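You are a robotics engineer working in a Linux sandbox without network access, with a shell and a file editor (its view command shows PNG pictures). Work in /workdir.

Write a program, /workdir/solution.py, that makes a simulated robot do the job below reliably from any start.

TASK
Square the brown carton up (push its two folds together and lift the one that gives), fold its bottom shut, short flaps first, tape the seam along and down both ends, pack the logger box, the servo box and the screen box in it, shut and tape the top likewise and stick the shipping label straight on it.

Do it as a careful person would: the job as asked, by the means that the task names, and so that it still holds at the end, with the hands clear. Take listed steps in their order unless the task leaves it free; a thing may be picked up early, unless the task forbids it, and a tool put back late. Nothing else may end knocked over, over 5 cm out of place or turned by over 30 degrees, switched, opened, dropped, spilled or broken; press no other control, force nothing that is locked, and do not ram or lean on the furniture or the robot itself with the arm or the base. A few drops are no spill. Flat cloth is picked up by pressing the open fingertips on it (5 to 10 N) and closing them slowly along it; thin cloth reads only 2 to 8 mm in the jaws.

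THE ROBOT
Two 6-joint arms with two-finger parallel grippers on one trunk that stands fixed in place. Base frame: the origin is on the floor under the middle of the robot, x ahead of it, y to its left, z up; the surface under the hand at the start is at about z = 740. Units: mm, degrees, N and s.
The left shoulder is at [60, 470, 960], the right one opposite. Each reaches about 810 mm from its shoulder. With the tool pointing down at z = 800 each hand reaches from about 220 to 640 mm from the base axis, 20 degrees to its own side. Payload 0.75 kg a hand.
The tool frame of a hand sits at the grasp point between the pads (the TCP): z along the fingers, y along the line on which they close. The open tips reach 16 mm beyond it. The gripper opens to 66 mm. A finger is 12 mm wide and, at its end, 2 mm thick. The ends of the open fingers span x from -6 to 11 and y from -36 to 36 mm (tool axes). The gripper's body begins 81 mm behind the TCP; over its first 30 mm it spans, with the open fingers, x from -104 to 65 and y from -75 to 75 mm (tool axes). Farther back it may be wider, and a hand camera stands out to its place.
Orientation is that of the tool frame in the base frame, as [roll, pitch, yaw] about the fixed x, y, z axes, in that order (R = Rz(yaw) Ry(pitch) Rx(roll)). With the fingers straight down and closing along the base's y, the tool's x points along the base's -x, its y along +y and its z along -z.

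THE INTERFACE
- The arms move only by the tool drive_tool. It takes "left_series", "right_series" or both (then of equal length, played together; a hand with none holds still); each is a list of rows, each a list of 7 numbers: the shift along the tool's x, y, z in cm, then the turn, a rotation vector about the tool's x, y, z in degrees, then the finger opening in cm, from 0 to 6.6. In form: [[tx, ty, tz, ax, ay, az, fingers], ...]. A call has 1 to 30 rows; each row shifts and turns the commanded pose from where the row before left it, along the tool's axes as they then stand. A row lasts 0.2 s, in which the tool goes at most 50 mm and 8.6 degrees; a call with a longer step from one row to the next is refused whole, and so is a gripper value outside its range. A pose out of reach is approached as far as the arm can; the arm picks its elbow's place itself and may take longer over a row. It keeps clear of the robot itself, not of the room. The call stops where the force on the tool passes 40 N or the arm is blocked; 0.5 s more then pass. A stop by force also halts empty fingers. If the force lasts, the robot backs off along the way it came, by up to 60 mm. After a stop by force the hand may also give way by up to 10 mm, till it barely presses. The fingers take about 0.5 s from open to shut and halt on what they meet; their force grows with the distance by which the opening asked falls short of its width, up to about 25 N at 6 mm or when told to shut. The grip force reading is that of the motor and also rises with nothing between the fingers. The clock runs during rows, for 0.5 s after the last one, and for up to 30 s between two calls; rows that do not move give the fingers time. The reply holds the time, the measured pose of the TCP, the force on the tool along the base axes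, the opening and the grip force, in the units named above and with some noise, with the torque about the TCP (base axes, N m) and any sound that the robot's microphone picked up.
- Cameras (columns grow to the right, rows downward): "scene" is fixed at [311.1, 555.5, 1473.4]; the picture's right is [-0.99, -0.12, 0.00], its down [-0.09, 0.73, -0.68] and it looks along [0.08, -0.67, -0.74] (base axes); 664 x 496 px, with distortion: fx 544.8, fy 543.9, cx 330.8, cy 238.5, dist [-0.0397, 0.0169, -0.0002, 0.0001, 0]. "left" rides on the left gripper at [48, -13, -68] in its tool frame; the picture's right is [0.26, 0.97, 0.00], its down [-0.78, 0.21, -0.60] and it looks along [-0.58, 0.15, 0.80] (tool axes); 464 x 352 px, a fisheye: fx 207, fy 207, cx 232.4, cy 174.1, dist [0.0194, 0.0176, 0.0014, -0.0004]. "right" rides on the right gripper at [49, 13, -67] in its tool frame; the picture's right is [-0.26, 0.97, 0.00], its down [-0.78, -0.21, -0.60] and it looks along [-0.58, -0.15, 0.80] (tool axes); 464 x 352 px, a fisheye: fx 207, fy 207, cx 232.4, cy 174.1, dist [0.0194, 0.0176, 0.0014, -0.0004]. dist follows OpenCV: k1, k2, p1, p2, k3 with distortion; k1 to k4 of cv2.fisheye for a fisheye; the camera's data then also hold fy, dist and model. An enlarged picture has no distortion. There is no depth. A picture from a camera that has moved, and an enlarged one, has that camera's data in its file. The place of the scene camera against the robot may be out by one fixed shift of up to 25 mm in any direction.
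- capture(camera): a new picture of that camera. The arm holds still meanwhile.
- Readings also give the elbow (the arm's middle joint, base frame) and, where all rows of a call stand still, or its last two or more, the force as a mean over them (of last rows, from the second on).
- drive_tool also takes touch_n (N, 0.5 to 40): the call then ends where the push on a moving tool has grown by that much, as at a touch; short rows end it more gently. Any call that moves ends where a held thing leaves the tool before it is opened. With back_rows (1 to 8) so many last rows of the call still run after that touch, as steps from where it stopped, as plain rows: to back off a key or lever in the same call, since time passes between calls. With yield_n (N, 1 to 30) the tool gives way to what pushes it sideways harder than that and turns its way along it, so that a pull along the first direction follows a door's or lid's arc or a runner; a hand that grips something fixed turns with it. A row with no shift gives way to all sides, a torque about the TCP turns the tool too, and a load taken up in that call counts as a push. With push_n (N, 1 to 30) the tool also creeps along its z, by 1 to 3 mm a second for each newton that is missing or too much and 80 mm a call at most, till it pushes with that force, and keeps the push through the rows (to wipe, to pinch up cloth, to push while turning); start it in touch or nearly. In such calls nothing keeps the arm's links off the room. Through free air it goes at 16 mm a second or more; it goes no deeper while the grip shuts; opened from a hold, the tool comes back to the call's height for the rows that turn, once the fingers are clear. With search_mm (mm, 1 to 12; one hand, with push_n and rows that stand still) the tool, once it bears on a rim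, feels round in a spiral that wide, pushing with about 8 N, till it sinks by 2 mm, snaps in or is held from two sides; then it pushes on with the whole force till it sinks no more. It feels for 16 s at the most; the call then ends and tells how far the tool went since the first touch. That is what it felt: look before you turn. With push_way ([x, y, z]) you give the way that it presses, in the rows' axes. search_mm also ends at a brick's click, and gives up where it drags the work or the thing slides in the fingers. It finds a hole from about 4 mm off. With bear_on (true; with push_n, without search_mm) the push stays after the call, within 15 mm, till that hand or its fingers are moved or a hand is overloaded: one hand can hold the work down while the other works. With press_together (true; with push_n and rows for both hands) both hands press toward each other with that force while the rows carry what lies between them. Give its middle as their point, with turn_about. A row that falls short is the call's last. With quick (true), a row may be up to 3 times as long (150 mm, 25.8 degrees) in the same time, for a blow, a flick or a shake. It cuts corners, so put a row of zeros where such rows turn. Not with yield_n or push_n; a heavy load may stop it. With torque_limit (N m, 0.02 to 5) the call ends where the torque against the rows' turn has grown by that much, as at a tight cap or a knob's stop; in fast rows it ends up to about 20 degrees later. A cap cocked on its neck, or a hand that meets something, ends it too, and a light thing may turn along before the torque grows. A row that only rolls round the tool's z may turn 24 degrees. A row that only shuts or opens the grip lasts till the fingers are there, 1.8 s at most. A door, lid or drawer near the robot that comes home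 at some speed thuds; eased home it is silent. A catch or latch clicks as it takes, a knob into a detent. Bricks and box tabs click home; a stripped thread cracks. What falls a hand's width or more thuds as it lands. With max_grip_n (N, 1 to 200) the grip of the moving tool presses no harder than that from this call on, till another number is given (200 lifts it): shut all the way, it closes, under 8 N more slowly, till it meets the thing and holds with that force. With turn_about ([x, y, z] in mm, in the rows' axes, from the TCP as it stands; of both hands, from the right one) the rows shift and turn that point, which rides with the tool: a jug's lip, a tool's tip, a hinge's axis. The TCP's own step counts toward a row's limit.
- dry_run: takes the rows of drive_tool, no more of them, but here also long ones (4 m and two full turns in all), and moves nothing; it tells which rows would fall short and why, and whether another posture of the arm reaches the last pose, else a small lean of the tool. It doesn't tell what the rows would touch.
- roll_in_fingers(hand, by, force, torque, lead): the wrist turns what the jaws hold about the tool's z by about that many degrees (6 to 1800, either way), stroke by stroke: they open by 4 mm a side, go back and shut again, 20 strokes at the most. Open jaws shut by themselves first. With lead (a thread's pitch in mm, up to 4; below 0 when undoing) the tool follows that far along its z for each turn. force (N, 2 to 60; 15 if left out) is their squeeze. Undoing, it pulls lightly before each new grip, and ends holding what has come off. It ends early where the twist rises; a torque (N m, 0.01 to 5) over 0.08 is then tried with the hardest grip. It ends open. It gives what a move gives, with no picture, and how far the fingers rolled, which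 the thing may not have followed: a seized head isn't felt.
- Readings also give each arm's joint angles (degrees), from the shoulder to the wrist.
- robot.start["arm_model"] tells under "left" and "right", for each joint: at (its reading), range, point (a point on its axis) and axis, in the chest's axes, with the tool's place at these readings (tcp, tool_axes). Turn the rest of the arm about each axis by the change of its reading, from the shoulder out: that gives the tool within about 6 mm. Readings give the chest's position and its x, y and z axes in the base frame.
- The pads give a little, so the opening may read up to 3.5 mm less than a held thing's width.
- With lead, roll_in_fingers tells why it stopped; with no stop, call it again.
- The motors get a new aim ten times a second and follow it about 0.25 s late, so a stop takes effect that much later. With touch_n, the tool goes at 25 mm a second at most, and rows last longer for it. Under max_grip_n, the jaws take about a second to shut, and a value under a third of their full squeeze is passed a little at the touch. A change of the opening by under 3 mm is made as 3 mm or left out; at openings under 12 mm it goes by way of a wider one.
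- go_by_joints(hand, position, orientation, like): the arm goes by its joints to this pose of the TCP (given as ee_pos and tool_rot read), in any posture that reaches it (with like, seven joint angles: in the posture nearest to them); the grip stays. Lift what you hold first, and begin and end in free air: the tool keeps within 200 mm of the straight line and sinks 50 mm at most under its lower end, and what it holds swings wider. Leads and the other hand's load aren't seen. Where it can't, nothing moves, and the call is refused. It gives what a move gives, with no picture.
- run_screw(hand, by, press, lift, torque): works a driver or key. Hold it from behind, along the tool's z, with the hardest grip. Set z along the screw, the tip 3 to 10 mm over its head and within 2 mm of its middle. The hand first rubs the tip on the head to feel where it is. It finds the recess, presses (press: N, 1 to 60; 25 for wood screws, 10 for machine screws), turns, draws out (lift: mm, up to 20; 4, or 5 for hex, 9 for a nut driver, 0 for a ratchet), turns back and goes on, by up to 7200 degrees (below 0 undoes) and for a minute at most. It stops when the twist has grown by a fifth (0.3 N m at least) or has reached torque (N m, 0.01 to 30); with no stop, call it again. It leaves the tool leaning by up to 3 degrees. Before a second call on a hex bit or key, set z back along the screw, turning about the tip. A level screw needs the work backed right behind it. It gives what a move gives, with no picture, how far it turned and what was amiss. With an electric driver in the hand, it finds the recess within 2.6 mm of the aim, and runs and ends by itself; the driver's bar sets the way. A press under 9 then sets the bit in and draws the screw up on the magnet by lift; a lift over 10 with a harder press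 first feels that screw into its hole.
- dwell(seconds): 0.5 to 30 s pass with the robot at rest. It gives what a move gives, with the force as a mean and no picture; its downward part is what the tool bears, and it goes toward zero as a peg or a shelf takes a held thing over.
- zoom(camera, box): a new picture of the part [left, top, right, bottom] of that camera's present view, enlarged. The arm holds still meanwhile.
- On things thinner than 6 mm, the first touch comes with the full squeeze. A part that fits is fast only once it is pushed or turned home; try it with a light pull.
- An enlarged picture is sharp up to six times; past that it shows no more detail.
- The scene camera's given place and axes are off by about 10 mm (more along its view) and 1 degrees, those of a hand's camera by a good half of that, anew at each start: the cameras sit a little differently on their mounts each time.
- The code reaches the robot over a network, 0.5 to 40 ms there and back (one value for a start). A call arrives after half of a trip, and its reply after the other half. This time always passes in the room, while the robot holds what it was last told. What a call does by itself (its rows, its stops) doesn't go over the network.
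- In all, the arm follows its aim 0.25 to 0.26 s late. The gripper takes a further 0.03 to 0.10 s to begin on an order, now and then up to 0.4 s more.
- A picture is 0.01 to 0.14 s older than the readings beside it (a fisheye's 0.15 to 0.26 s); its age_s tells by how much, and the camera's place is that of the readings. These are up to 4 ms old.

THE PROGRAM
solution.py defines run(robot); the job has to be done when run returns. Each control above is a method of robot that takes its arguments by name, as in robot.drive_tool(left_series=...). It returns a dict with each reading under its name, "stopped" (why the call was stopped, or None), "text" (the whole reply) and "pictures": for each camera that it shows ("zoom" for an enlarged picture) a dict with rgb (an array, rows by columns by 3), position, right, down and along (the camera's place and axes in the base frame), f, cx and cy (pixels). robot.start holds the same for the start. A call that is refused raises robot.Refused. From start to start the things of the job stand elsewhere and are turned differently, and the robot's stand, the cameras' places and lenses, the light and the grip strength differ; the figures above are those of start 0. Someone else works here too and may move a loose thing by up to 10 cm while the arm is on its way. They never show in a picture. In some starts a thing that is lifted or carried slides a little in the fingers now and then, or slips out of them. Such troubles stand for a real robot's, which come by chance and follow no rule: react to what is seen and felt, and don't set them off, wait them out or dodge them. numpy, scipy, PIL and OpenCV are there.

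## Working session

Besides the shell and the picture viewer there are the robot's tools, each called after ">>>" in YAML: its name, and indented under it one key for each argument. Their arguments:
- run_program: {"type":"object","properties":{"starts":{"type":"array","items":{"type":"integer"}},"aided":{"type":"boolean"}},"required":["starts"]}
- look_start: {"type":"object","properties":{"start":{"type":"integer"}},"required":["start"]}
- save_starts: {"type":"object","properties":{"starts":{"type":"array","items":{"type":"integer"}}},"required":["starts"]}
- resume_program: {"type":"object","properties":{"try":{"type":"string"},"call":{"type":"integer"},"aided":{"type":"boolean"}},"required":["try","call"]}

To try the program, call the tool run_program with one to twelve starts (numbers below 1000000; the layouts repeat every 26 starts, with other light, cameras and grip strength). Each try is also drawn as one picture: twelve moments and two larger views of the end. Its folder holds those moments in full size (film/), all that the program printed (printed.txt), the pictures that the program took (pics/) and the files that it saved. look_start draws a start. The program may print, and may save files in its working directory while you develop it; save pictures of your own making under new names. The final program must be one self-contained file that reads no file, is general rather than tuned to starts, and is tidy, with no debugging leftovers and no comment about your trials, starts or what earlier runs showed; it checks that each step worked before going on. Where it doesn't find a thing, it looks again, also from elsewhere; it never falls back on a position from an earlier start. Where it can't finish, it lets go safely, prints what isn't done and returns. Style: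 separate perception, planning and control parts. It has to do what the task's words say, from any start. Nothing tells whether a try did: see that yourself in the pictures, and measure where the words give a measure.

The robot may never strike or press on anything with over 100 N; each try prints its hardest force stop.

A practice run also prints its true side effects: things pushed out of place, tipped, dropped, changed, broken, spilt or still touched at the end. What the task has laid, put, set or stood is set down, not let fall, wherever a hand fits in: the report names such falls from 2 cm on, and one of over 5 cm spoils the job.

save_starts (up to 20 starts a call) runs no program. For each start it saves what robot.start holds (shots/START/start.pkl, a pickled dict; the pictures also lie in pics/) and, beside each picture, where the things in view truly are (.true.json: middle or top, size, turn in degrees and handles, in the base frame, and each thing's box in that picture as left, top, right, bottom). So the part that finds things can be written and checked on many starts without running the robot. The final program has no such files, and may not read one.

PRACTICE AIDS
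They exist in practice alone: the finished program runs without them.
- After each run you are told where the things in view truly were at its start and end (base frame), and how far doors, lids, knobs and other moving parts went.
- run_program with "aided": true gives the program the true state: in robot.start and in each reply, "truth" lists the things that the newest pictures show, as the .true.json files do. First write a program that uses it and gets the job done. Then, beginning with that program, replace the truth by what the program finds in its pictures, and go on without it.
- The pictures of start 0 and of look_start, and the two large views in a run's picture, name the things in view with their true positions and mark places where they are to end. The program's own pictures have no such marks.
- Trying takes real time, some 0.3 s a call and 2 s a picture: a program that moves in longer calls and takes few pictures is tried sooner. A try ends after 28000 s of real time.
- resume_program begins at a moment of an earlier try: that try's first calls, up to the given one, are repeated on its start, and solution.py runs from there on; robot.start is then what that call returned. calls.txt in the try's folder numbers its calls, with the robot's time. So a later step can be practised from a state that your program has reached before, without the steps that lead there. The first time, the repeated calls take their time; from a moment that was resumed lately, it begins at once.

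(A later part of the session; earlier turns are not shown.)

```bash
cd /workdir && cat dev/see.py
```

```text
"""perception"""
import cv2
from functools import partial
from scipy.ndimage import map_coordinates, uniform_filter1d
from plan import *

BOARD, FLAP = 3.5, 75.0
MAT = vec(.30, .45, .336)


def colours(rgb):
    """Masks of the colours that the things of the job have, in a balanced picture."""
    h, s, v = cv2.cvtColor(cv2.GaussianBlur(rgb, (0, 0), .6), cv2.COLOR_RGB2HSV).transpose(2, 0, 1)
    return dict(card=(h > 18) & (h < 47) & (s > .3) & (v > .2), teal=(h > 160) & (h < 192) & (s > .55) & (v > .12),
                blue=(h > 194) & (h < 232) & (s > .58) & (v > .1), white=(s < .23) & (v > .42) & ((h < 100) | (h > 170) | (s < .13)),
                red=((h < 19) | (h > 325)) & (s > .4) & (v > .06), roll=((h < 46) | (h > 345)) & (s > .48) & (v > .13),
                table=(h > 95) & (h < 230) & (s > .2) & (s < .6) & (v > .15), mat=(h > 95) & (h < 170) & (s > .2) & (s < .5) & (v > .15))


class Eye:
    """A hand's camera: its lens, its colour balance and its place on the hand."""

    def __init__(self, arm, picture):
        self.arm, self.f, self.centre = arm, vec(picture['f'], picture['fy']), vec(picture['cx'], picture['cy'])
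        self.mount = arm.reading.inv() @ Pose(picture['position'], np.c_[picture['right'], picture['down'], picture['along']])
        self.shift = np.zeros(6)
        self.gain = np.ones(3)
        self.angle = np.linspace(0, 1.6, 800)
        self.radius = self.angle * np.polyval([*picture['dist'][::-1], 1], self.angle ** 2)

    def pixels(self, q):
        r = np.hypot(q[..., 0], q[..., 1]) + 1e-9
        return q[..., :2] * (np.interp(np.arctan2(r, q[..., 2]), self.angle, self.radius) / r)[..., None] * self.f + self.centre

    def rays(self, uv):
        d = (uv - self.centre) / self.f
        r = np.linalg.norm(d, axis=-1, keepdims=True) + 1e-9
        angle = np.interp(r, self.radius, self.angle)
        return np.concatenate([d / r * np.sin(angle), np.cos(angle)], -1)

    def balance(self, views):
        """Set the colour balance by the green mat."""
        rgb = np.vstack([v.raw[::2, ::2] for v in views]).astype(np.float32) / 255
        for _ in range(2):
            mat = colours(rgb * self.gain.astype(np.float32))['mat']
            self.gain = MAT / np.median(rgb[mat], 0)
        for v in views:
            v.develop()


class View:
    """A picture, with the arm's readings and the parts of it that the robot itself does not cover."""

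    def __init__(self, eye, rgb, other=None):
        self.eye, self.q, self.gap, self.slop = eye, eye.arm.q, eye.arm.gap, np.zeros(6)
        self.raw, self.other = rgb, other
        self.develop()
        self.place()
        self.cover()

    def develop(self):
        self.rgb = (self.raw * self.eye.gain / 255).astype(np.float32)
        self.masks = colours(self.rgb)

    def place(self):
        arm = self.eye.arm
        tool, points, dirs = chain(arm.side, self.q + arm.offset)
        self.tool, self.points, self.dirs = arm.base @ tool, points[[0, 1, 2, 3, 4, 5, 0, 0]], np.vstack([dirs, X, Y])
        self.pose = (self.tool @ self.eye.mount.nudged(self.eye.shift)).nudged(self.slop)

    def cover(self):
        rows, columns = self.rgb.shape[:2]
        free = np.zeros((rows, columns), np.uint8)
        cv2.circle(free, self.eye.centre.astype(int), int(self.eye.f[0] * 1.08), 1, -1)
        free[:3] = free[rows - 25:] = 0
        mount = self.eye.mount.nudged(self.eye.shift)
        free[self.eye.rays(np.indices((columns, rows)).T) @ mount.R[2] < .17] = 0
        for s in (1, -1):
            finger = (np.vstack([FINGER, FINGER[-4:] - 22 * Z]) + Y * self.gap / 2) * vec(1, s, 1)
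            outline = cv2.convexHull(self.eye.pixels(mount.local(finger)).astype(np.int32))
            cv2.fillPoly(free, [outline], 0)
            cv2.polylines(free, [outline], True, 0, 9)
        for ball in () if self.other is None else self.other:
            if self.pose.local(ball[:3])[2] > 0:
                cv2.circle(free, self.pixels(ball[:3]).astype(int), int(self.eye.f[0] * ball[3] / norm(ball[:3] - self.pose.p)) + 2, 0, -1)
        self.free = free

    def pixels(self, points):
        return self.eye.pixels(self.pose.local(points))

    def read(self, image, uv):
        return map_coordinates(image.astype(np.float32), [uv[..., 1], uv[..., 0]], order=1)


class Thing:
    """A model made of blocks. shape(state) gives (pose, half size, colour) of each; spread is how unsure the state is."""

    def __init__(self, shape, state, spread, level=TABLE, turns=()):
        self.shape, self.state, self.spread = shape, np.array(state, float), np.array(spread, float)
        self.level, self.turns, self.share = level, turns, 0

    def blocks(self, change=0):
        parts = self.shape(self.state + change)
        return np.array([b[0].p for b in parts]), np.array([b[0].R for b in parts]), np.array([b[1] for b in parts]), [b[2] for b in parts]


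def stand(state, z=TABLE):
    return Pose((state[0], state[1], z), turn(Z * state[2]))


def carton_slabs(skew=90., flaps=np.zeros(8)):
    """(pose, half size) of each wall, its bottom flap and its top flap; x runs along the carton, y to its top."""
    d = vec(cosd(skew), 0, sind(skew)) * 75
    hinges = [-110 * X - d, 110 * X - d, 110 * X + d, -110 * X + d]
    slabs = []
    for i in range(4):
        a, b = hinges[i], hinges[(i + 1) % 4]
        along = unit(b - a)
        inward = cross(along, Y)
        length, height = norm(b - a) / 2, (45.5, 41.7)[i % 2]
        middle = (a + b - inward * BOARD) / 2
        slabs.append((Pose(middle, np.c_[along, Y, inward]), vec(length, height, BOARD / 2)))
        for end, fold in ((-Y, flaps[i]), (Y, flaps[i + 4])):
            out = end * cosd(fold) + inward * sind(fold)
            slabs.append((Pose(middle + end * height + out * FLAP / 2, np.c_[along, out, cross(along, out)]),
                          vec(length - BOARD, FLAP / 2, BOARD / 2)))
    return slabs


def lying_carton(state):
    """x, y and turn of the wall that lies on the table, and the angle at its folds."""
    frame = stand(state, TABLE + BOARD) @ Pose(vec(cosd(state[3]), 0, sind(state[3])) * 75)
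    return [(frame @ pose, half, 'card') for pose, half in carton_slabs(state[3])]


UPRIGHT = np.c_[-Y, -Z, X]


def placed_carton(attitude, height, lower, state):
    """x, y and turn of its middle, the angle at its folds and those of the near, right, far and left flap of one end."""
    frame = stand(state, height) @ Pose(R=attitude)
    return [(frame @ pose, half, 'card') for pose, half in carton_slabs(state[3], np.r_[state[4:], [lower] * 4])]


def box_shape(size, colour, state):
    return [(stand(state, TABLE + size[2] / 2), vec(*size) / 2, colour)]


def first_hits(origin, rays, centres, frames, halves):
    """Distance along each ray to each block (inf where it misses)."""
    o = np.einsum('bi,bij->bj', origin - centres, frames)[:, None]
    d = rays @ frames
    d = np.where(np.abs(d) < 1e-9, 1e-9, d)
    middle, half = -o / d, halves[:, None] / np.abs(d)
    enter, leave = (middle - half).max(2), (middle + half).min(2)
    return np.where((enter < leave) & (enter > 0), enter, np.inf)


def outline(view, centres, frames, halves, names, step=5):
    """Points where one colour ends in the view: block, place on it, pixel and outward direction."""
    eye = np.einsum('bi,bij->bj', view.pose.p - centres, frames)
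    block, place, way = [], [], []
    for b, (o, h) in enumerate(zip(eye, halves)):
        for axis in np.flatnonzero((h > 4) & (names[b] != 'dark')):
            i, j = (axis + 1) % 3, (axis + 2) % 3
            n = int(np.clip(2 * h[axis] * view.eye.f[0] / norm(o) / step, 2, 30))
            for si, sj in ((1, 1), (1, -1), (-1, 1), (-1, -1)):
                if (si * o[i] > h[i]) != (sj * o[j] > h[j]):
                    p = np.zeros((n, 3))
                    p[:, axis], p[:, i], p[:, j] = np.linspace(-1, 1, n + 2)[1:-1] * h[axis], si * h[i], sj * h[j]
                    block += [b] * n
                    way += [axis] * n
                    place.append(p)
    block, place = np.array(block), np.vstack(place)
    points = centres[block] + np.einsum('nij,nj->ni', frames[block], place)
    uv = view.pixels(points)
    along = view.pixels(points + frames[block, :, way]) - uv
    out = np.c_[-along[:, 1], along[:, 0]] / (np.linalg.norm(along, axis=1, keepdims=True) + 1e-9)
    keep = view.read(view.free, uv) > .99
    block, place, uv, out = block[keep], place[keep], uv[keep], out[keep]
    def first(offset):
        t = first_hits(view.pose.p, view.eye.rays(uv + out * offset) @ view.pose.R.T, centres, frames, halves)
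        return np.where(np.isfinite(t.min(0)), t.argmin(0), -1)
    out[first(.1) == block] *= -1
    kinds = np.array([*names, ''])
    keep = (first(-.1) == block) & (kinds[first(.1)] != kinds[block]) & (kinds[first(2.5)] != kinds[block])
    return block[keep], place[keep], uv[keep], out[keep]


def edges(view, kinds, uv, out, reach):
    """How far along out each colour truly ends (pixels), and whether that could be told."""
    s = np.arange(-reach - 4, reach + 4.1, .5)
    line = uv[:, None] + out[:, None] * s[:, None]
    inside = np.zeros(line.shape[:2])
    for kind in set(kinds):
        inside[kinds == kind] = view.read(view.masks[kind], line[kinds == kind])
    share, free = uniform_filter1d(inside, 5), uniform_filter1d(view.read(view.free, line), 9)
    score = share[:, 4:-12] * (1 - share[:, 12:-4]) * (free[:, 8:-8] > .99)
    best = (score * (1 - .3 * (s[8:-8] / reach) ** 2)).argmax(1)
    rows = np.arange(len(uv))
    offset, good = s[8:-8][best], score[rows, best] > .6
    for _ in range(2):
        near = uv[:, None] + out[:, None] * (offset[:, None] + np.linspace(-2.5, 2.5, 11))[..., None]
        profile = np.stack([view.read(view.rgb[..., c], near) for c in range(3)], -1)
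        contrast = profile[:, :2].mean(1) - profile[:, -2:].mean(1)
        mix = np.einsum('nkc,nc->nk', profile - profile[:, -2:].mean(1, keepdims=True), contrast) / (np.sum(contrast ** 2, 1, keepdims=True) + 1e-9)
        offset = offset + np.clip(np.clip(mix, 0, 1)[:, 1:-1].sum(1) * .5 - 2.25, -1.5, 1.5)
    return offset, good & (np.linalg.norm(contrast, axis=1) > .06)


SLOP = vec(.5, .5, .5, .1, .1, .1)
ARM_SPREAD, MOUNT_SPREAD = vec(.6, .6, .6, 2, 1.2, 4, 2.5, 2.5, 2.5, .5, .5), vec(6, 6, 8, .6, .6, .6)


def fit(views, things, reaches, calibrate=False, slop=SLOP, around=(), doubt=1):
    """Bring the things' outlines onto the pictures' edges; gives for each thing the share of its outline that was found."""
    hiding = [(*t.blocks()[:3], ['dark'] * len(t.blocks()[3])) for t in around]
    eyes = list(dict.fromkeys(v.eye for v in views)) if calibrate else []
    groups = [(t, 'state', t.spread * doubt) for t in things] + [(v, 'slop', slop) for v in views]
    groups += [g for e in eyes for g in ((e.arm, 'errors', ARM_SPREAD), (e, 'shift', MOUNT_SPREAD))]
    ends = np.cumsum([len(g[2]) for g in groups])
    span = {g[0]: slice(end - len(g[2]), end) for g, end in zip(groups, ends)}
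    spread = np.concatenate([g[2] for g in groups]) + 1e-6
    x = np.concatenate([getattr(owner, name) for owner, name, _ in groups])
    prior = np.where(np.arange(len(x)) < ends[len(things) - 1], x, 0)
    for reach in reaches:
        parts = [t.blocks() for t in things] + hiding
        centres, frames, halves = (np.concatenate([p[k] for p in parts]) for k in range(3))
        names, owner = np.concatenate([p[3] for p in parts]), np.concatenate([[k] * len(p[3]) for k, p in enumerate(parts)])
        first = np.cumsum([0] + [len(p[3]) for p in parts])
        moves = [(k, span[t].start + i, *(a - b for a, b in zip(t.blocks(np.eye(len(t.state))[i] * .01)[:2], parts[k])))
                 for k, t in enumerate(things) for i in np.flatnonzero(t.spread)]
        rows, errors, whose, tried = [], [], [], np.zeros(len(things))
        for v in views:
            block, place, uv, out = outline(v, centres, frames, halves, names)
            tried += np.bincount(owner[block], minlength=len(things))
            if not len(block):
                continue
            offset, good = edges(v, names[block], uv, out, reach)
            block, place, uv, out = block[good], place[good], uv[good], out[good]
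            points = centres[block] + np.einsum('nij,nj->ni', frames[block], place)
            slope = np.stack([((v.pixels(points + d * .1) - uv) * out).sum(1) * 10 for d in np.eye(3)], 1)
            J = np.zeros((len(block), len(x)))
            for k, column, shift, swing in moves:
                mine = owner[block] == k
                b = block[mine] - first[k]
                J[mine, column] = ((shift[b] + np.einsum('nij,nj->ni', swing[b], place[mine])) * slope[mine]).sum(1) * 100
            camera = -np.c_[slope, np.radians(np.cross(points - v.pose.p, slope))]
            J[:, span[v]] = camera
            if calibrate:
                J[:, span[v.eye]] = np.c_[camera[:, :3] @ v.tool.R, camera[:, 3:] @ v.tool.R]
                turns = camera @ np.c_[np.radians(np.cross(v.dirs, v.pose.p - v.points)), v.dirs].T
                J[:, span[v.eye.arm]] = np.c_[turns[:, :6], camera[:, :3], turns[:, 6:]]
            rows.append(J), errors.append(offset[good]), whose.append(owner[block])
        if not rows:
            return np.zeros(len(things))
        J, error, whose = np.vstack(rows), np.concatenate(errors), np.concatenate(whose)
        step = np.zeros(len(x))
        for scale in (reach / 2, reach / 4, reach / 6):
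            weight = 1 / (1 + ((error - J @ step) / max(scale, .4)) ** 2) / max(scale, .6) ** 2
            normal = J.T @ (J * weight[:, None]) + np.diag(spread ** -2)
            step = np.linalg.solve(normal, J.T @ (error * weight) + (prior - x) / spread ** 2)
        x = x + step
        for item, name, _ in groups:
            setattr(item, name, x[span[item]])
        for v in views:
            v.place()
    fit.last = dict(normal=normal - np.diag(spread ** -2), error=error - J @ step, cov=np.linalg.inv(normal), span=span, whose=whose, tried=tried) #dbg
    return np.bincount(whose[np.abs(error - J @ step) < 1], minlength=len(things)) / np.maximum(tried, 12)


ROLLER = vec(142, -51, 0)
GUN_PARTS = [(Pose((-88, -17, 0)), vec(65, 10, 20), 'roll')] + [
    (Pose((38, 7.5, 0), turn(Z * a)), vec(54.5, 10.8, 25), 'roll') for a in np.arange(0, 180, 22.5)] + [(Pose(ROLLER), vec(11, 11, 25), 'dark')]


def gun_shape(state):
    return [(stand(state, TABLE + 29) @ pose, half, colour) for pose, half, colour in GUN_PARTS]


def label_shape(state):
    frame = stand(state, TABLE + 75)
    return [(frame, vec(57, 38, .3), 'white'), (frame @ Pose((26, 0, -38)), vec(59, 60, 37), 'dark')]


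GRID = np.stack(np.meshgrid(np.arange(60, 820, 4.), np.arange(-760, 760, 4.), indexing='ij'), -1)


def solid(mask, convex):
    """The mask without the holes that print leaves in it."""
    mask = cv2.morphologyEx(mask.astype(np.uint8), cv2.MORPH_CLOSE, np.ones((5, 5)))
    for contour in cv2.findContours(mask, cv2.RETR_EXTERNAL, cv2.CHAIN_APPROX_SIMPLE)[0]:
        if cv2.contourArea(contour) < 8000:
            cv2.fillPoly(mask, [cv2.convexHull(contour) if convex else contour], 1)
    return mask


def search(views, thing, taken=()):
    """Likely states of a thing, best first, from where its colour fills all views at the height of its top."""
    centres, frames, halves, names = Thing(thing.shape, np.r_[0, 0, 0, thing.state[3:]], thing.spread).blocks()
    points = np.dstack([GRID, np.full(GRID.shape[:2], thing.level)])
    hits, seen = np.zeros((2, *GRID.shape[:2]), np.float32)
    for v in views:
        uv = v.pixels(points)
        sight = v.pose.p - points
        free = v.read(v.free, uv) * (sight[..., 2] / np.linalg.norm(sight, axis=2)) ** 3
        hits += free * v.read(solid(v.masks[names[0]], names[0] in ('teal', 'blue')), uv)
        seen += free
    filled = (hits / (seen + .05)) ** 2
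    for block in taken:
        filled[depth(points.reshape(-1, 3), block).reshape(filled.shape) < 4] = 0
    corners = centres[:, None] + np.einsum('bij,bkj->bki', frames, halves[:, None] * np.array(list(np.ndindex(2, 2, 2))) * 2 - halves[:, None])
    corners, found = corners[np.array(names) == names[0]], []
    size = int(np.abs(corners[..., :2]).max() * 1.5 / 4) + 8
    for angle in thing.turns:
        inside = np.zeros((2 * size + 1,) * 2, np.uint8)
        for part in corners @ turn(Z * angle).T:
            cv2.fillConvexPoly(inside, cv2.convexHull(np.int32(np.round(part[:, 1::-1] / 4 + size))), 1)
        rim = cv2.dilate(inside, np.ones((9, 9))) - inside
        score = cv2.filter2D(filled, -1, inside / inside.sum() - rim / rim.sum(), borderType=cv2.BORDER_CONSTANT)
        at = np.unravel_index(score.argmax(), score.shape)
        found.append((score[at], np.r_[GRID[at], angle, thing.state[3:]]))
    return [state for _, state in sorted(found, key=lambda f: -f[0])]


def clutter(views, known):
    """For each place of the grid, the distance to the nearest one that shows neither bare table nor a known block."""
    points = np.dstack([GRID, np.full(GRID.shape[:2], TABLE)])
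    bare = np.zeros(GRID.shape[:2], bool)
    for v in views:
        uv = v.pixels(points)
        bare |= v.read(v.free & cv2.erode(v.masks['table'].astype(np.uint8), np.ones((3, 3))), uv) > .99
    for pose, half in known:
        bare |= depth(points.reshape(-1, 3), (pose, half + 80 * Z)).reshape(bare.shape) < 15
    return 4 * cv2.distanceTransform(cv2.morphologyEx(bare.astype(np.uint8), cv2.MORPH_CLOSE, np.ones((6, 6))), cv2.DIST_L2, 3)


BOXES = {'logger box': (vec(120, 55, 40), 'teal'), 'servo box': (vec(75, 50, 34), 'blue'), 'screen box': (vec(80, 50, 30), 'white')}
SURE = .45


class Scene:
    """The things of the job, and where they were last seen."""

    def __init__(self):
        spread = (20, 20, 10)
        self.things = {'carton': Thing(lying_carton, (0, 0, 0, 2.5), (*spread, .1), TABLE + 6, range(-170, -9, 5)),
                       'label': Thing(label_shape, (0, 0, 0), spread, TABLE + 75, range(-60, 61, 10)),
                       'tape gun': Thing(gun_shape, (0, 0, 0), spread, TABLE + 50, range(0, 360, 10))}
        for name, (size, colour) in BOXES.items():
            self.things[name] = Thing(partial(box_shape, size, colour), (0, 0, 0), spread, TABLE + size[2] - 2, range(0, 180, 10))
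        self.known = set()

    def __getitem__(self, name):
        return self.things[name]

    def others(self, *names):
        return [t for n, t in self.things.items() if n in self.known and n not in names]

    def blocks(self, *but):
        return [b[:2] for t in self.others(*but) for b in t.shape(t.state)]

    def survey(self, views):
        """Find all things, and with their help the errors of the arms and the cameras; gives the names of those not found."""
        eyes = dict.fromkeys(v.eye for v in views)
        for eye in eyes:
            eye.balance([v for v in views if v.eye is eye])
        self.known.clear()
        carton = self['carton']
        carton.state = search(views, carton)[0]
        if fit(views, [carton], (30, 25, 20, 12, 8, 5, 3), True, 2 * SLOP)[0] > SURE:
            for v in views:
                v.cover()
            for name in self.things:
                self.find(name, views)
            fit(views, self.others(), (3, 2, 2), True)
            self.clutter = clutter(views, self.blocks())
        return [n for n in self.things if n not in self.known]

    def bare(self, points):
        """Whether these places are well away from the table's edge and from all that is no part of the job."""
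        return map_coordinates(self.clutter, ((points[:, :2] - GRID[0, 0]) / 4).T, order=0).min() > 35

    def set_carton(self, attitude, height, lower, state):
        spread = (20, 20, 10, 2, 6, 6, 6, 6)
        self.things['carton'] = Thing(partial(placed_carton, attitude, height, lower), state, spread, height, range(int(state[2]) - 45, int(state[2]) + 46, 5))

    def track(self, name, views, reaches=(6, 4, 3, 2), start=None, doubt=1):
        """Fit a thing from where it is believed to be; True if the pictures bear the result out."""
        thing = self[name]
        before, thing.state = thing.state, thing.state if start is None else start
        thing.share = fit(views, [thing], reaches, around=self.others(name), doubt=doubt)[0]
        if thing.share < SURE:
            thing.state = before
            return False
        self.known.add(name)
        return True

    def find(self, name, views):
        """Search the whole table for a thing."""
        taken = [] if name == 'carton' else [(pose, half + 40 * Z) for pose, half in self.blocks(name, 'carton')]
        return any(self.track(name, views, (10, 6, 4, 3, 2), state) for state in search(views, self[name], taken)[:3])
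```

```bash
cd /workdir && cat dev/ways.py
```

```text
from see import *
from itertools import product

DOWN = axes(-Z, y=Y)
NATURAL = vec(0, 0, 0, 0, 90, 0)
OTHER = {'left': 'right', 'right': 'left'}
SURVEY = {'left': [(19, 30, 86, 48, 50, 141), (17, 38, 80, -123, -70, 12), (41, 7, 131, 92, 13, -102), (75, 21, 101, -36, 40, -80),
                   (82, 35, 69, -32, 68, 104), (46, 47, 61, 53, 77, 50)],
          'right': [(-3, 27, 91, 16, 100, -99), (-2, -40, 156, 60, 52, -28), (52, 13, 119, 126, -49, 88), (69, -16, 144, -56, 40, -30),
                    (77, 32, 84, -30, 89, 89), (29, 28, 72, 40, 92, 105)]}
PATCHES = {'left': [(560, 20, -35), (460, 190, -30), (360, 480, 0)], 'right': [(570, -170, 30), (480, -330, 10), (440, -500, 0)]}
FLAT = Pose((330, 80, TABLE), turn(-90 * Z))
WORK = [(Pose((330, 40, TABLE)), vec(145, 320, 100)), (Pose((330, -275, TABLE)), vec(45, 55, 100))]


def finger(point, R, y=0, back=0):
    """Tool pose with these axes that puts the point of a finger, y from the middle and back from its end, at point."""
    return Pose(point - R @ vec(0, y, 16 - back), R)


def lookout(side, target, bearing, distance, dip):
    """Tool pose from which the hand's camera sees the target beside the fingers."""
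    R = turn(Z * bearing) @ turn(Y * (dip - 76)) @ DOWN
    return Pose(target - distance * turn(Z * bearing) @ vec(cosd(dip), 0, -sind(dip)) - R @ vec(48, -13 * SIGN[side], -68), R)


def bearing(side, point):
    d = point - shoulder(side)
    return atand(d[1], d[0])


def path_room(side, poses, blocks, gap, held=np.zeros((0, 3))):
    """Least distance of the hand, of the points that it holds and of the arm from the blocks along a path."""
    least = np.inf
    for pose in filled(poses):
        q = ik(side, pose, None, None)
        if q is None:
            return -np.inf
        points = np.vstack([hand_points(pose, gap), np.c_[pose.at(held), np.zeros(len(held))], balls(side, q)[len(HAND_BALLS) - 1:]])
        least = min(least, clearance(points, blocks))
    return least


def corners(half):
    return np.array(list(product((-1, -.5, 0, .5, 1), (-1, 0, 1), (-1, 1)))) * half


def box_grasp(size, tilt, depth=16, ahead=0):
    return finger(vec(ahead + depth * sind(tilt) / 2, 0, size[2] / 2 - depth), axes(X * sind(tilt) - Z * cosd(tilt), y=Y))


class Transfer:
    """One hand's way of taking a box by a grasp (in its frame) and setting it down elsewhere, its foot this high in between."""

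    def __init__(self, side, size, grasp, start, end, height):
        self.side, self.size, self.grasp, self.end = side, size, grasp, end
        self.take, self.put = start @ grasp, end @ grasp
        self.hover = self.take - self.take.R[:, 2] * 45 + Z * 15
        lift = lambda box: box @ grasp + Z * (height + size[2] / 2 - box.p[2])
        out = (self.take.p - shoulder(side)) * vec(1, 1, 0)
        self.high = [self.take + Z * 45, lift(start) - unit(out) * np.clip(norm(out) - 500, 0, (height - TABLE - 45) / 2), lift(end)]
        self.room = posture(side, self.path)[0]

    @property
    def path(self):
        return [self.hover, self.take, *self.high, self.put]

    def clear(self, blocks, receiver=()):
        """Whether nothing is touched on the way; only the last descent may come near the receiver."""
        side, held = self.side, self.grasp.local(corners(self.size / 2))
        return (self.room > 12 and path_room(side, [self.hover, self.take], [*ROOM, *blocks, *receiver], 66) > 3
                and path_room(side, self.high, [*ROOM, *blocks, *receiver], 55, held) > 8
                and path_room(side, [self.high[-1], self.put], [*ROOM, *blocks], 66) > 3)


PACKING = {'logger box': (5, -31, 0, 13, 20), 'servo box': (24, 31, 0, 12, 5), 'screen box': (10, -31, 41, 18, 15)}


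def desk(z):
    return Pose((325, 0, z))


def facing(side, box):
    """The box's pose with its x axis pointing away from the arm."""
    return box if box.R[:, 0] @ (box.p - shoulder(side)) > 0 else box @ Pose(R=turn(180 * Z))


def plan_packing(name, box, top, blocks):
    """The best way for a box from its place into the carton whose opening is top, or None."""
    size, (x, y, z, tilt, ahead) = BOXES[name][0], PACKING[name]
    end = top @ Pose((x, y, z + size[2] / 2 - 86))
    ways = [Transfer(s, size, box_grasp(size, tilt, 12, ahead), facing(s, box), end, top.p[2] + FLAP + 17) for s in SIDES]
    ways = [w for w in ways if w.clear(blocks, [(top - Z * 9, vec(79, 114, 84))])]
    return max(ways, key=lambda w: w.room, default=None)


def plan_staging(name, box, blocks, carton, reserved, bare):
    """A way for a box to a bare spot outside the reserved blocks from which it can be packed, or None."""
    size, grasps = BOXES[name][0], []
    for side, tilt, yaw, ahead in product(SIDES, range(-10, 51, 10), (0, -10, 10, -20, 20), (0, -12, -size[0] / 4)):
        start, grasp = facing(side, box @ Pose(R=turn(Z * yaw))), box_grasp(size, tilt, 16, ahead)
        room = posture(side, [start @ grasp])[0]
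        if room > 16 and path_room(side, [start @ grasp], [*ROOM, *blocks, *carton], 66) > 3:
            grasps.append((abs(tilt) + 2 * abs(yaw) - ahead + 1.5 * max(0, 45 - room), side, start, grasp))
    spots = {s: [] for s in SIDES}
    for side, x, y in product(SIDES, range(280, 620, 30), range(-380, 600, 30)):
        reach = norm(vec(x, y) - shoulder(side)[:2])
        spot = stand((x, y, bearing(side, vec(x, y, 0))), TABLE + size[2] / 2)
        points = footprint(name, spot)
        if 250 < reach < 610 and clearance(points, reserved) > 5 and clearance(points, [*blocks, *carton]) > 28 and bare(points):
            spots[side].append((norm(spot.p - box.p) + 5 * max(0, reach - 490) - 2 * min(50, clearance(points, [*blocks, *reserved])), spot))
    for _, side, start, grasp in sorted(grasps, key=lambda g: g[0])[:12]:
        for _, spot in sorted(spots[side], key=lambda s: s[0])[:8]:
            ways = (Transfer(side, size, grasp, start, spot, TABLE + height) for height in (45, 65, 110, 200))
            way = next((w for w in ways if w.clear([*blocks, *carton])), None)
            if way and plan_packing(name, spot, desk(833), blocks):
                return way
    return None


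def footprint(name, box):
    return np.c_[box.at(corners(BOXES[name][0] / 2)), np.zeros(30)]


def plan_drag(name, box, blocks):
    """(hand, its pose on the box, shift) that draws a far box nearer to an arm, or None."""
    found = []
    for side, swing, length, tilt, roll in product(SIDES, (0, 20, -20, 40, -40, 55, -55), (100, 70, 45), (20, 30, 40, 50), (1, -1)):
        out = turn(Z * bearing(side, box.p))[:, 0]
        shift = -turn(Z * swing) @ out * length
        press = finger(box.p - unit(shift) * 12 + Z * (BOXES[name][0][2] / 2 + 2 * sind(tilt)), axes(out * sind(tilt) - Z * cosd(tilt), y=roll * Z))
        room = posture(side, [press, press + shift])[0]
        if (room > 15 and all(clearance(footprint(name, box + shift * t), blocks) > 10 for t in (.3, .65, 1))
                and path_room(side, [press + Z * 50, press, press + shift], blocks, 0) > 10):
            found.append((max(540, norm((box.p + shift - shoulder(side))[:2])) + (abs(swing) + length + tilt) / 5 - min(room, 40), side, press, shift))
    return min(found, key=lambda f: f[0])[1:] if found else None


def slide_way(start, end):
    """Poses of the flat carton on its way: it turns late, clear of what stood beside it."""
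    return [start, Pose((start.p + end.p) / 2, start.toward(end, .3).R), end]


def fold_tips(side, out=0, z=0, v=0, tilt=47):
    """A shut hand at the left or right fold of the flat carton, out from it and z above the table."""
    s = SIGN[side]
    return finger(vec(75 - s * (186 + out), v, z), axes(s * X * sind(tilt) - Z * cosd(tilt), x=-Y))


def plan_slide(start, blocks):
    """For each hand, its pose on the flat carton when they clamp it between its folds, and where they can bring it so."""
    found = []
    for v in (0, -30, 30, -60, -85):
        grips, worst, inset = {}, 25, BOARD * (abs(v) > 45)
        way = slide_way(start, FLAT + X * max(0, -v - 30))
        left = fold_tips('left', -inset, 2, v)
        options = {'left': [left.turned(Z * yaw, left.at(0, 0, 16)) for yaw in (0, 15, -15)],
                   'right': [finger(vec(264 - inset + 2 * roll, v, 5), axes(-X * sind(20) - Z * cosd(20), x=roll * X)) for roll in (1, -1)]}
        for side in SIDES:
            def merit(grip):
                near = start @ (grip - X * SIGN[side] * 8)
                return min(posture(side, [near + Z * 50] + [p @ grip for p in way])[0], 25, 2 * path_room(side, [near, start @ grip], blocks, 0))
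            grips[side] = max(options[side], key=merit)
            worst = min(worst, merit(grips[side]))
        found.append((worst - abs(v) / 10, grips, way[-1]))
    return max(found, key=lambda f: f[0])[1:]


HALF_WIDTH, HALF_LENGTH = 76.75, 111.75
PINCH = [(135, 56, 56, 32, 38, 66), (116, 56, 55, 30, 38, 66), (106, 57, 54, 28, 38, 66), (95, 58, 49, 26, 38, 66),
         (85, 60, 44, 24, 38, 66), (77, 61, 35, 22, 38, 66), (70, 62, 27, 20, 38, 66), (66, 62, 18, 20, 38, 66),
         (63, 62, 8, 20, 38, 66), (60, 63, -3, 20, 38, 66), (58, 67, -4, 20, 40, 60), (57, 71, -4, 20, 41, 50),
         (56, 73, -4, 20, 42, 40), (55, 73, -4, 20, 43, 29), (54, 73, -4, 20, 44, 19), (52, 73, -4, 20, 46, 9)]


def bench(z):
    """Where the opening has to be for the tape gun to reach along the seam and down both ends."""
    return stand((333, -160, -52) if z > 870 else (326, -110, -48), z)


def flap_point(side, angle, r=FLAP, a=0, off=0):
    """Point on the outer face of the near (-1) or far (1) long flap, r from its crease and a along the seam."""
    return vec(side * (HALF_WIDTH - r * sind(angle) + (1.75 + off) * cosd(angle)), a, r * cosd(angle) + (1.75 + off) * sind(angle))


def across(slope):
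    """Axes of the left hand when it points over the near long wall, sloping down."""
    return axes(X * cosd(slope) - Z * sind(slope), x=Y)


def iron(point, back=0, slope=24.7):
    """The open left hand with the outer face of its lower finger lying level on point."""
    return finger(point, across(slope), -35 - .4 * back, back)


def pinch(side, a, b, z, lean, roll, gap):
    """A hand at its end of the opening: the inner finger on the short flap, the outer one beyond the near flap."""
    out, up = SIGN[side] * Y, Z * cosd(roll) + X * sind(roll)
    R = axes(-up * cosd(lean) - out * sind(lean), x=-out)
    return finger(vec(-b, SIGN[side] * a, z) - (gap / 2 + 2) * cross(Y, up), R)


def plan_carry(start, end, lift):
    """Poses of the right hand that carry the open carton by its far flap, and that grasp."""
    def way(grasp):
        return [start @ grasp + Z * 70, start @ grasp] + [start.toward(end, k / 4) @ grasp + Z * lift for k in range(5)] + [end @ grasp]
    grasps = [finger(vec(HALF_WIDTH, 0, 42), axes(Y * sind(lean) - Z * cosd(lean), y=s * X)) for s in (1, -1) for lean in (0, 15, 30)]
    grasp = max(grasps, key=lambda g: min(25, posture('right', way(g))[0]) - g.R[2, 2])
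    return way(grasp), grasp


GUN_GRASP = Pose((-42, -17, -4), DOWN)
HANG = 37.5
GUN_HELD = Pose((-42, 18, 23), turn(Y * HANG) @ DOWN)


def rolling(a, z, pitch):
    """The tape gun over the opening with its roller a along the seam and at height z."""
    x, y = Y * cosd(pitch) - Z * sind(pitch), Y * sind(pitch) + Z * cosd(pitch)
    R = np.c_[x, y, cross(x, y)]
    return Pose(vec(0, a, z) - R @ ROLLER, R)
```

```bash
cd /workdir && sed -n 1,330p dev/job2.py
```

```text
from ways import *
from itertools import chain as chained

SOLE = vec(0, -43, 0)


class Worker(Control):
    """The two hands with their cameras."""

    def __init__(self, robot):
        super().__init__(robot)
        self.eyes = {s: Eye(self[s], robot.start['pictures'][s]) for s in SIDES}
        self.scene = Scene()
        self.held = {s: () for s in SIDES}
        self.overview = []

    def obstacles(self):
        wall = min(-600, self.scene['tape gun'].state[1] - 140)
        return [*ROOM, *self.scene.blocks(), (Pose((0, wall - 300, 1000)), vec(1500, 300, 1000)),
                (Pose((500, 0, TABLE)), vec(1000, 1500, 40 if self.scene.known else 80))]

    def body(self, side):
        return balls(side, self[side].q + self[side].offset, self.held[side])

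    def travel(self, side, end):
        """Go to these joint angles round all that is known."""
        for _ in range(3):
            q = self[side].q + self[side].offset
            vias = [q, *route(side, q, end, self.obstacles(), self.body(OTHER[side]), self.held[side])]
            if all(self.jump(side, fk(side, q), q) for a, b in zip(vias, vias[1:]) for q in hops(side, a, b)):
                return
        raise Failed(f'the {side} arm is blocked')

    def fingers(self, wait=3, **grip):
        self.move(dict.fromkeys(grip), grip=grip, wait=wait)

    def enter(self, side, path, grip=None):
        """Go to the first pose of path by the joints, in the posture that suits the whole path."""
        room, q = posture(side, path)
        self.log('enter', side, round(room), q) #dbg
        if room < 0:
            raise Failed(f'the {side} hand cannot reach {path[-1].p.round()}')
        if grip is not None and grip != self[side].grip:
            self.fingers(0, **{side: grip})
        self.travel(side, q)

    def park(self, *sides):
        for s in sides:
            q = ik(s, Pose((300, SIGN[s] * 400, 1000), DOWN), NATURAL)
            if np.abs(q - self[s].q).max() > 10:
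                self.travel(s, q)

    def ease(self, *sides):
        for s in sides:
            self[s].ease()

    def look(self, side):
        self.call('dwell', seconds=.5)
        return View(self.eyes[side], self.call('capture', camera=side)['pictures'][side]['rgb'], self.body(OTHER[side]))

    def look_from(self, side, target, bearing, distance=320, dip=55):
        """A view of the target from about that bearing, in a list; the list is empty if there is no such place for the hand."""
        for off, more in product((0, 15, -15, 30, -30), (0, -10)):
            room, q = posture(side, [lookout(side, target, bearing + off, distance, dip + more)], NATURAL)
            if room > 10 and clearance(balls(side, q, self.held[side]), self.obstacles(), self.body(OTHER[side])) > 35:
                self.travel(side, q)
                return [self.look(side)]
        return []

    def look_over(self, sides=SIDES, poses=dict.fromkeys(SIDES, ())):
        """Views of the whole table, with one arm out of the way at a time."""
        views = []
        for s in sides:
            self.park(*set(sides) - {s})
            for q in poses[s]:
                self.travel(s, vec(*q))
                views.append(self.look(s))
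            for x, y, way in PATCHES[s]:
                views += self.look_from(s, vec(x, y, TABLE), way, 340, 60)
        self.park('right')
        return views

    def locate(self, name, sides=SIDES):
        """Look for a thing where it was, then all over the table."""
        thing = self.scene[name]
        target = vec(*thing.state[:2], TABLE)
        side = min(sides, key=lambda s: norm(target - shoulder(s)))
        self.park(*set(sides) - {side})
        views = self.look_from(side, target, bearing(side, target))
        if not (views and (self.scene.track(name, views) or self.scene.find(name, views)) or self.scene.find(name, self.look_over(sides))):
            raise Failed(f'the {name} is not to be found')

    def still_there(self, name, *sides, doubt=1):
        """Whether the hands, from where they are, see the thing about where it was."""
        before = self.scene[name].state
        seen = self.scene.track(name, [self.look(s) for s in sides], doubt=doubt)
        self.compare(name) #dbg
        return seen and np.abs(self.scene[name].state - before)[:3].max() < 6

    def watch_carton(self, reaches=(14, 10, 6, 4, 3, 2)):
        """Measure the carton from both sides; False if it is not as it was believed to be."""
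        carton, views = self.scene['carton'], []
        target = carton.blocks()[0].mean(0)
        for way in (65, 20):
            for s in SIDES:
                views += self.look_from(s, target, -SIGN[s] * way, 380, 45)
            if views and self.scene.track('carton', views, reaches) and carton.share > .6:
                self.compare('carton') #dbg
                return True
        self.compare('carton') #dbg
        return False

    def locate_carton(self):
        if not (self.watch_carton() or self.scene.find('carton', self.look_over()) and self.watch_carton()):
            raise Failed('the carton is not to be found')


class Job(Worker):
    def steps(self):
        return [('finding the things', self.survey), ('making room', self.make_room), ('squaring the carton', self.square),
                ('standing the carton up', self.stand_up), *self.closing('bottom'), ('turning the carton over', self.turn_over),
                ('bringing the carton before the robot', lambda: self.carry(desk(self.opening().p[2]))),
                *((f'packing the {name}', partial(self.pack, name)) for name in BOXES), *self.closing('top'),
                ('finding the carton', self.locate_carton), ('taking the label', self.take_label), ('sticking the label on', self.stick_label)]

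    def closing(self, end):
        return [(f'folding the short {end} flaps', self.fold_flaps),
                ('bringing the carton to the tape gun', lambda: self.carry(bench(self.opening().p[2]), end == 'top')),
                (f'folding the long {end} flaps', self.shut_long_flaps), ('taking the tape gun', self.take_gun), (f'taping the {end}', self.tape),
                ('putting the tape gun back', self.return_gun)]

    def survey(self):
        self.fingers(0, left=66, right=66)
        for _ in range(2):
            self.overview += self.look_over(SIDES, SURVEY)
            missing = self.scene.survey(self.overview)
            self.keep('survey', self.overview) #dbg
            for n in self.scene.things: self.compare(n) #dbg
            if not missing:
                return
        raise Failed(f'the {missing[0]} is not to be found')

    def box(self, name):
        return self.scene[name].shape(self.scene[name].state)[0][0]

    def carry_box(self, name, way):
        """Take a box and set it down as planned; False if it had moved or got away."""
        side, size, arm = way.side, way.size, self[way.side]
        planned = self.box(name)
        self.park(OTHER[side])
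        self.enter(side, way.path, 66)
        if not self.still_there(name, side):
            return False
        take = self.box(name) @ planned.inv() @ way.take
        self.move({side: take - take.R[:, 2] * 25})
        self.trim(side)
        if self.move({side: take}, speed=50):
            self.trim(side)
            self.show('at box', side) #dbg
            self.fingers(4, **{side: 0})
            self.log('gap', arm.gap) #dbg
        holding = lambda: abs(arm.gap - size[1]) < 8 and arm.grip == 0
        if holding():
            arm.load = (.1, 20 * Z)
            self.move({side: way.high}, speed=120)
        placed = holding()
        if placed:
            self.trim(side, tol=2)
            self.in_hand(name, side) #dbg
            self.move({side: way.put + Z * 15}, speed=80)
            self.trim(side, free=[Z], tries=1)
            self.move({side: way.put}, speed=40)
            self.show('put', side) #dbg
            placed = holding()
            self.scene[name].state = vec(*way.end.p[:2], atand(way.end.R[1, 0], way.end.R[0, 0]))
        arm.load = (0, Z)
        self.fingers(**{side: min(66, size[1] + 9)})
        self.move({side: [arm.goal + Z * 30, way.high[-1] + Z * 20] if placed else arm.goal + Z * 40}, speed=100)
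        return placed

    def drag_box(self, name, side, press, shift):
        """Draw a box along the table under the fingertips."""
        self.park(OTHER[side])
        self.enter(side, [press + Z * 50, press, press + shift], 0)
        if self.still_there(name, side):
            self.move({side: press + Z * 12})
            self.trim(side)
            self.move({side: press}, push={side: (-6 * Z, TIP)}, speed=30, wait=1)
            self.show('pressed', side) #dbg
            self.move({side: press + shift}, push={side: (4 * unit(shift) - 6 * Z, TIP)}, speed=40)
            self.show('dragged', side) #dbg
            self.ease(side)
            self.move({side: self[side].pose + Z * 50})
            self.scene[name].state = self.scene[name].state + shift

    def stage(self, astray, reserved):
        """Bring the boxes that are astray to places from which they can be packed."""
        for _ in range(8):
            names = [n for n in BOXES if astray(n)]
            carton = self.scene.blocks(*(n for n in self.scene.things if n != 'carton'))
            lifts = ((n, plan_staging(n, self.box(n), self.scene.blocks(n, 'carton'), carton, reserved, self.scene.bare)) for n in names)
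            drags = ((n, plan_drag(n, self.box(n), self.scene.blocks(n))) for n in names)
            name, way = next(((n, w) for n, w in chained(lifts, drags) if w), (None, None))
            if way is None:
                self.log('left', names) #dbg
                return
            if isinstance(way, Transfer):
                self.log('stage', name, way.side, way.end.p, 'room', way.room, 'tilt', np.degrees(np.arccos(-way.take.R[2, 2])), 'z', way.high[-1].p[2]) #dbg
                if self.carry_box(name, way) and self.still_there(name, way.side):
                    continue
            else:
                self.log('drag', name, way[0], way[2], 'tilt', np.degrees(np.arccos(-way[1].R[2, 2]))) #dbg
                self.drag_box(name, *way)
            self.locate(name)
            self.compare(name) #dbg

    def make_room(self):
        """Clear the boxes from the middle of the table and bring the flat carton there."""
        carton = self.scene['carton']
        within = lambda name, blocks: clearance(footprint(name, self.box(name)), blocks) < 0
        for _ in range(5):
            start = stand(carton.state)
            if norm(start.p - FLAT.p) < 25 and abs(carton.state[2] + 90) < 8:
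                break
            grips, end = plan_slide(start, self.scene.blocks('carton', *BOXES))
            reserved = WORK + [(p @ Pose((35, 0, 0)), vec(270, 125, 100)) for p in slide_way(start, end)]
            self.stage(lambda n: within(n, reserved), reserved)
            self.slide(start, end, grips)
            self.locate_carton()
        else:
            raise Failed('the flat carton does not come to the middle')
        self.stage(lambda n: within(n, WORK) or not plan_packing(n, self.box(n), desk(833), self.scene.blocks(n, 'carton')), WORK)

    def slide(self, start, end, grips):
        """Clamp the flat carton between its folds and carry it just above the table."""
        self.log('grips', grips['left'].p, grips['left'].R[:, 2], grips['right'].p, grips['right'].R[:, 0]) #dbg
        hands = lambda carton, out=0: {s: carton @ (grips[s] - X * SIGN[s] * out) for s in SIDES}
        way = [p + Z * 8 for p in filled(slide_way(start, end))]
        self.park(*SIDES)
        for s in SIDES:
            self.enter(s, [hands(start, 8)[s] + Z * 70] + [hands(p)[s] for p in way], 0)
        if not self.still_there('carton', *SIDES):
            return
        start = stand(self.scene['carton'].state)
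        self.move({s: p + Z * 12 for s, p in hands(start, 8).items()}, speed=80)
        self.trim(*SIDES)
        self.move(hands(start, 6), speed=30)
        self.trim(*SIDES, tol=1)
        self.show('beside') #dbg
        press = lambda poses: {s: ([p.R[:, 0] * SIGN[s] * 8 for p in poses], TIP) for s in SIDES}
        self.move(hands(start), speed=20)
        self.move(hands(start), push=press([start]), wait=2)
        self.show('clamped') #dbg
        self.move({s: [hands(p)[s] for p in way] for s in SIDES}, push=press(way), speed=70, spin=15)
        self.show('carried') #dbg
        self.move(hands(end), speed=30)
        self.scene['carton'].state = vec(*end.p[:2], -90, 2.5)
        self.ease(*SIDES)
        self.move(hands(end))
        self.move({s: [p + Z * 3, p + Z * 80] for s, p in hands(end, 15).items()}, speed=80)

    def square(self):
        carton = self.scene['carton']
        for height in (7.5, 6, 9, 7.5, 5, 8.5):
            if carton.state[3] < 10:
                self.push_folds(height)
            carton.spread[3] = 10
            if self.watch_carton() and carton.state[3] > 80:
                return
            carton.state[3], carton.spread[3] = 2.5, .1
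            self.locate_carton()
            self.make_room()
        raise Failed('the folds do not give')

    def push_folds(self, height):
        """Push the folds together, lift the right one and lead it over until the creases keep the carton square."""
        left, right, carton = self['left'], self['right'], self.scene['carton']
        self.park(*SIDES)
        for s in SIDES:
            self.enter(s, [stand(carton.state) @ fold_tips(s, 10, z) for z in (80, 0)], 0)
        if not self.still_there('carton', *SIDES):
            return
        frame = stand(carton.state)
        u, v = frame.R[:, 0], frame.R[:, 1]
        tips = lambda z: {s: frame @ fold_tips(s, out, z) for s, out in (('left', 5), ('right', 14))}
        self.move(tips(12), speed=80)
        self.trim(*SIDES)
        self.move(tips(-2), speed=30)
        height += right.pose.at(0, 0, 16)[2] - TABLE
        self.log('tip on table', left.pose.at(0, 0, 16)[2] - TABLE, right.pose.at(0, 0, 16)[2] - TABLE) #dbg
        self.move({'right': frame @ fold_tips('right', 6, height)}, speed=30)
        self.trim('right', tol=.6)
        for out in range(-1, -60, -3):
            for arm in (left, right):
                arm.fix[:3] -= .5 * v * (arm.error[:3] @ v)
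            right.fix[2] -= .5 * right.error[2]
            self.move({'right': frame @ fold_tips('right', out, height), 'left': left.goal + u * 1.5 * (out < -9)}, speed=30, relax=False)
            if (right.force - left.force) @ u > 43:
                break
        self.show(f'pushed {out}'); self.flaps() #dbg
        self.move({'right': right.goal + Z * 24}, speed=15, relax=False)
        self.show('lifted'); self.flaps() #dbg
        tip = right.pose.at(0, 0, 16)
        hinge = tip - Z * (tip[2] - TABLE - 4.5) - u * np.sqrt(150 ** 2 - (tip[2] - TABLE - 4.5) ** 2)

        def arc(angle, r=142):
            tilt = np.interp(angle, (90, 140), (47, 22))
            return finger(hinge + r * (u * cosd(angle) + Z * sind(angle)), axes(-u * sind(tilt) - Z * cosd(tilt), x=-v))
        def lead(angles):
            for angle in angles:
                right.fix[:3] -= .4 * v * (right.error[:3] @ v)
                self.move({'right': arc(angle)}, speed=50, relax=False)
        self.ease(*SIDES)
        stop = left.pose - Z * 2
        for angle, force in ((18, 12), (28, 9), (40, 4), (52, 0)):
            self.move({'right': arc(angle), 'left': stop}, push={s: (SIGN[s] * force * u, TIP) for s in SIDES}, speed=30, relax=False)
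            self.show(angle); self.flaps() #dbg
        lead((66, 80, 95))
        self.show('upright'); self.flaps() #dbg
        self.move({'left': [stop - u * 15 + Z * 15, stop - u * 140 + Z * 220]})
        lead((108, 120, 130, 138))
        self.show('over'); self.flaps() #dbg
        self.call('dwell', seconds=20)
        self.move({'right': [arc(a, min(143 + (138 - a) * .7, 175)) for a in range(130, 55, -10)]}, speed=60)
        self.move({'right': right.goal + Z * 60})
        carton.state = vec(*(hinge - 110 * u)[:2], carton.state[2], 92)

    def quarter_turn(self, start, end, wall, point, grip, roll):
        """Clamp the carton between the fingertips of both hands on the walls at +-wall, and set it down turned."""
        up = start.R[2] * cosd(roll) + end.R[2] * sind(roll)
```

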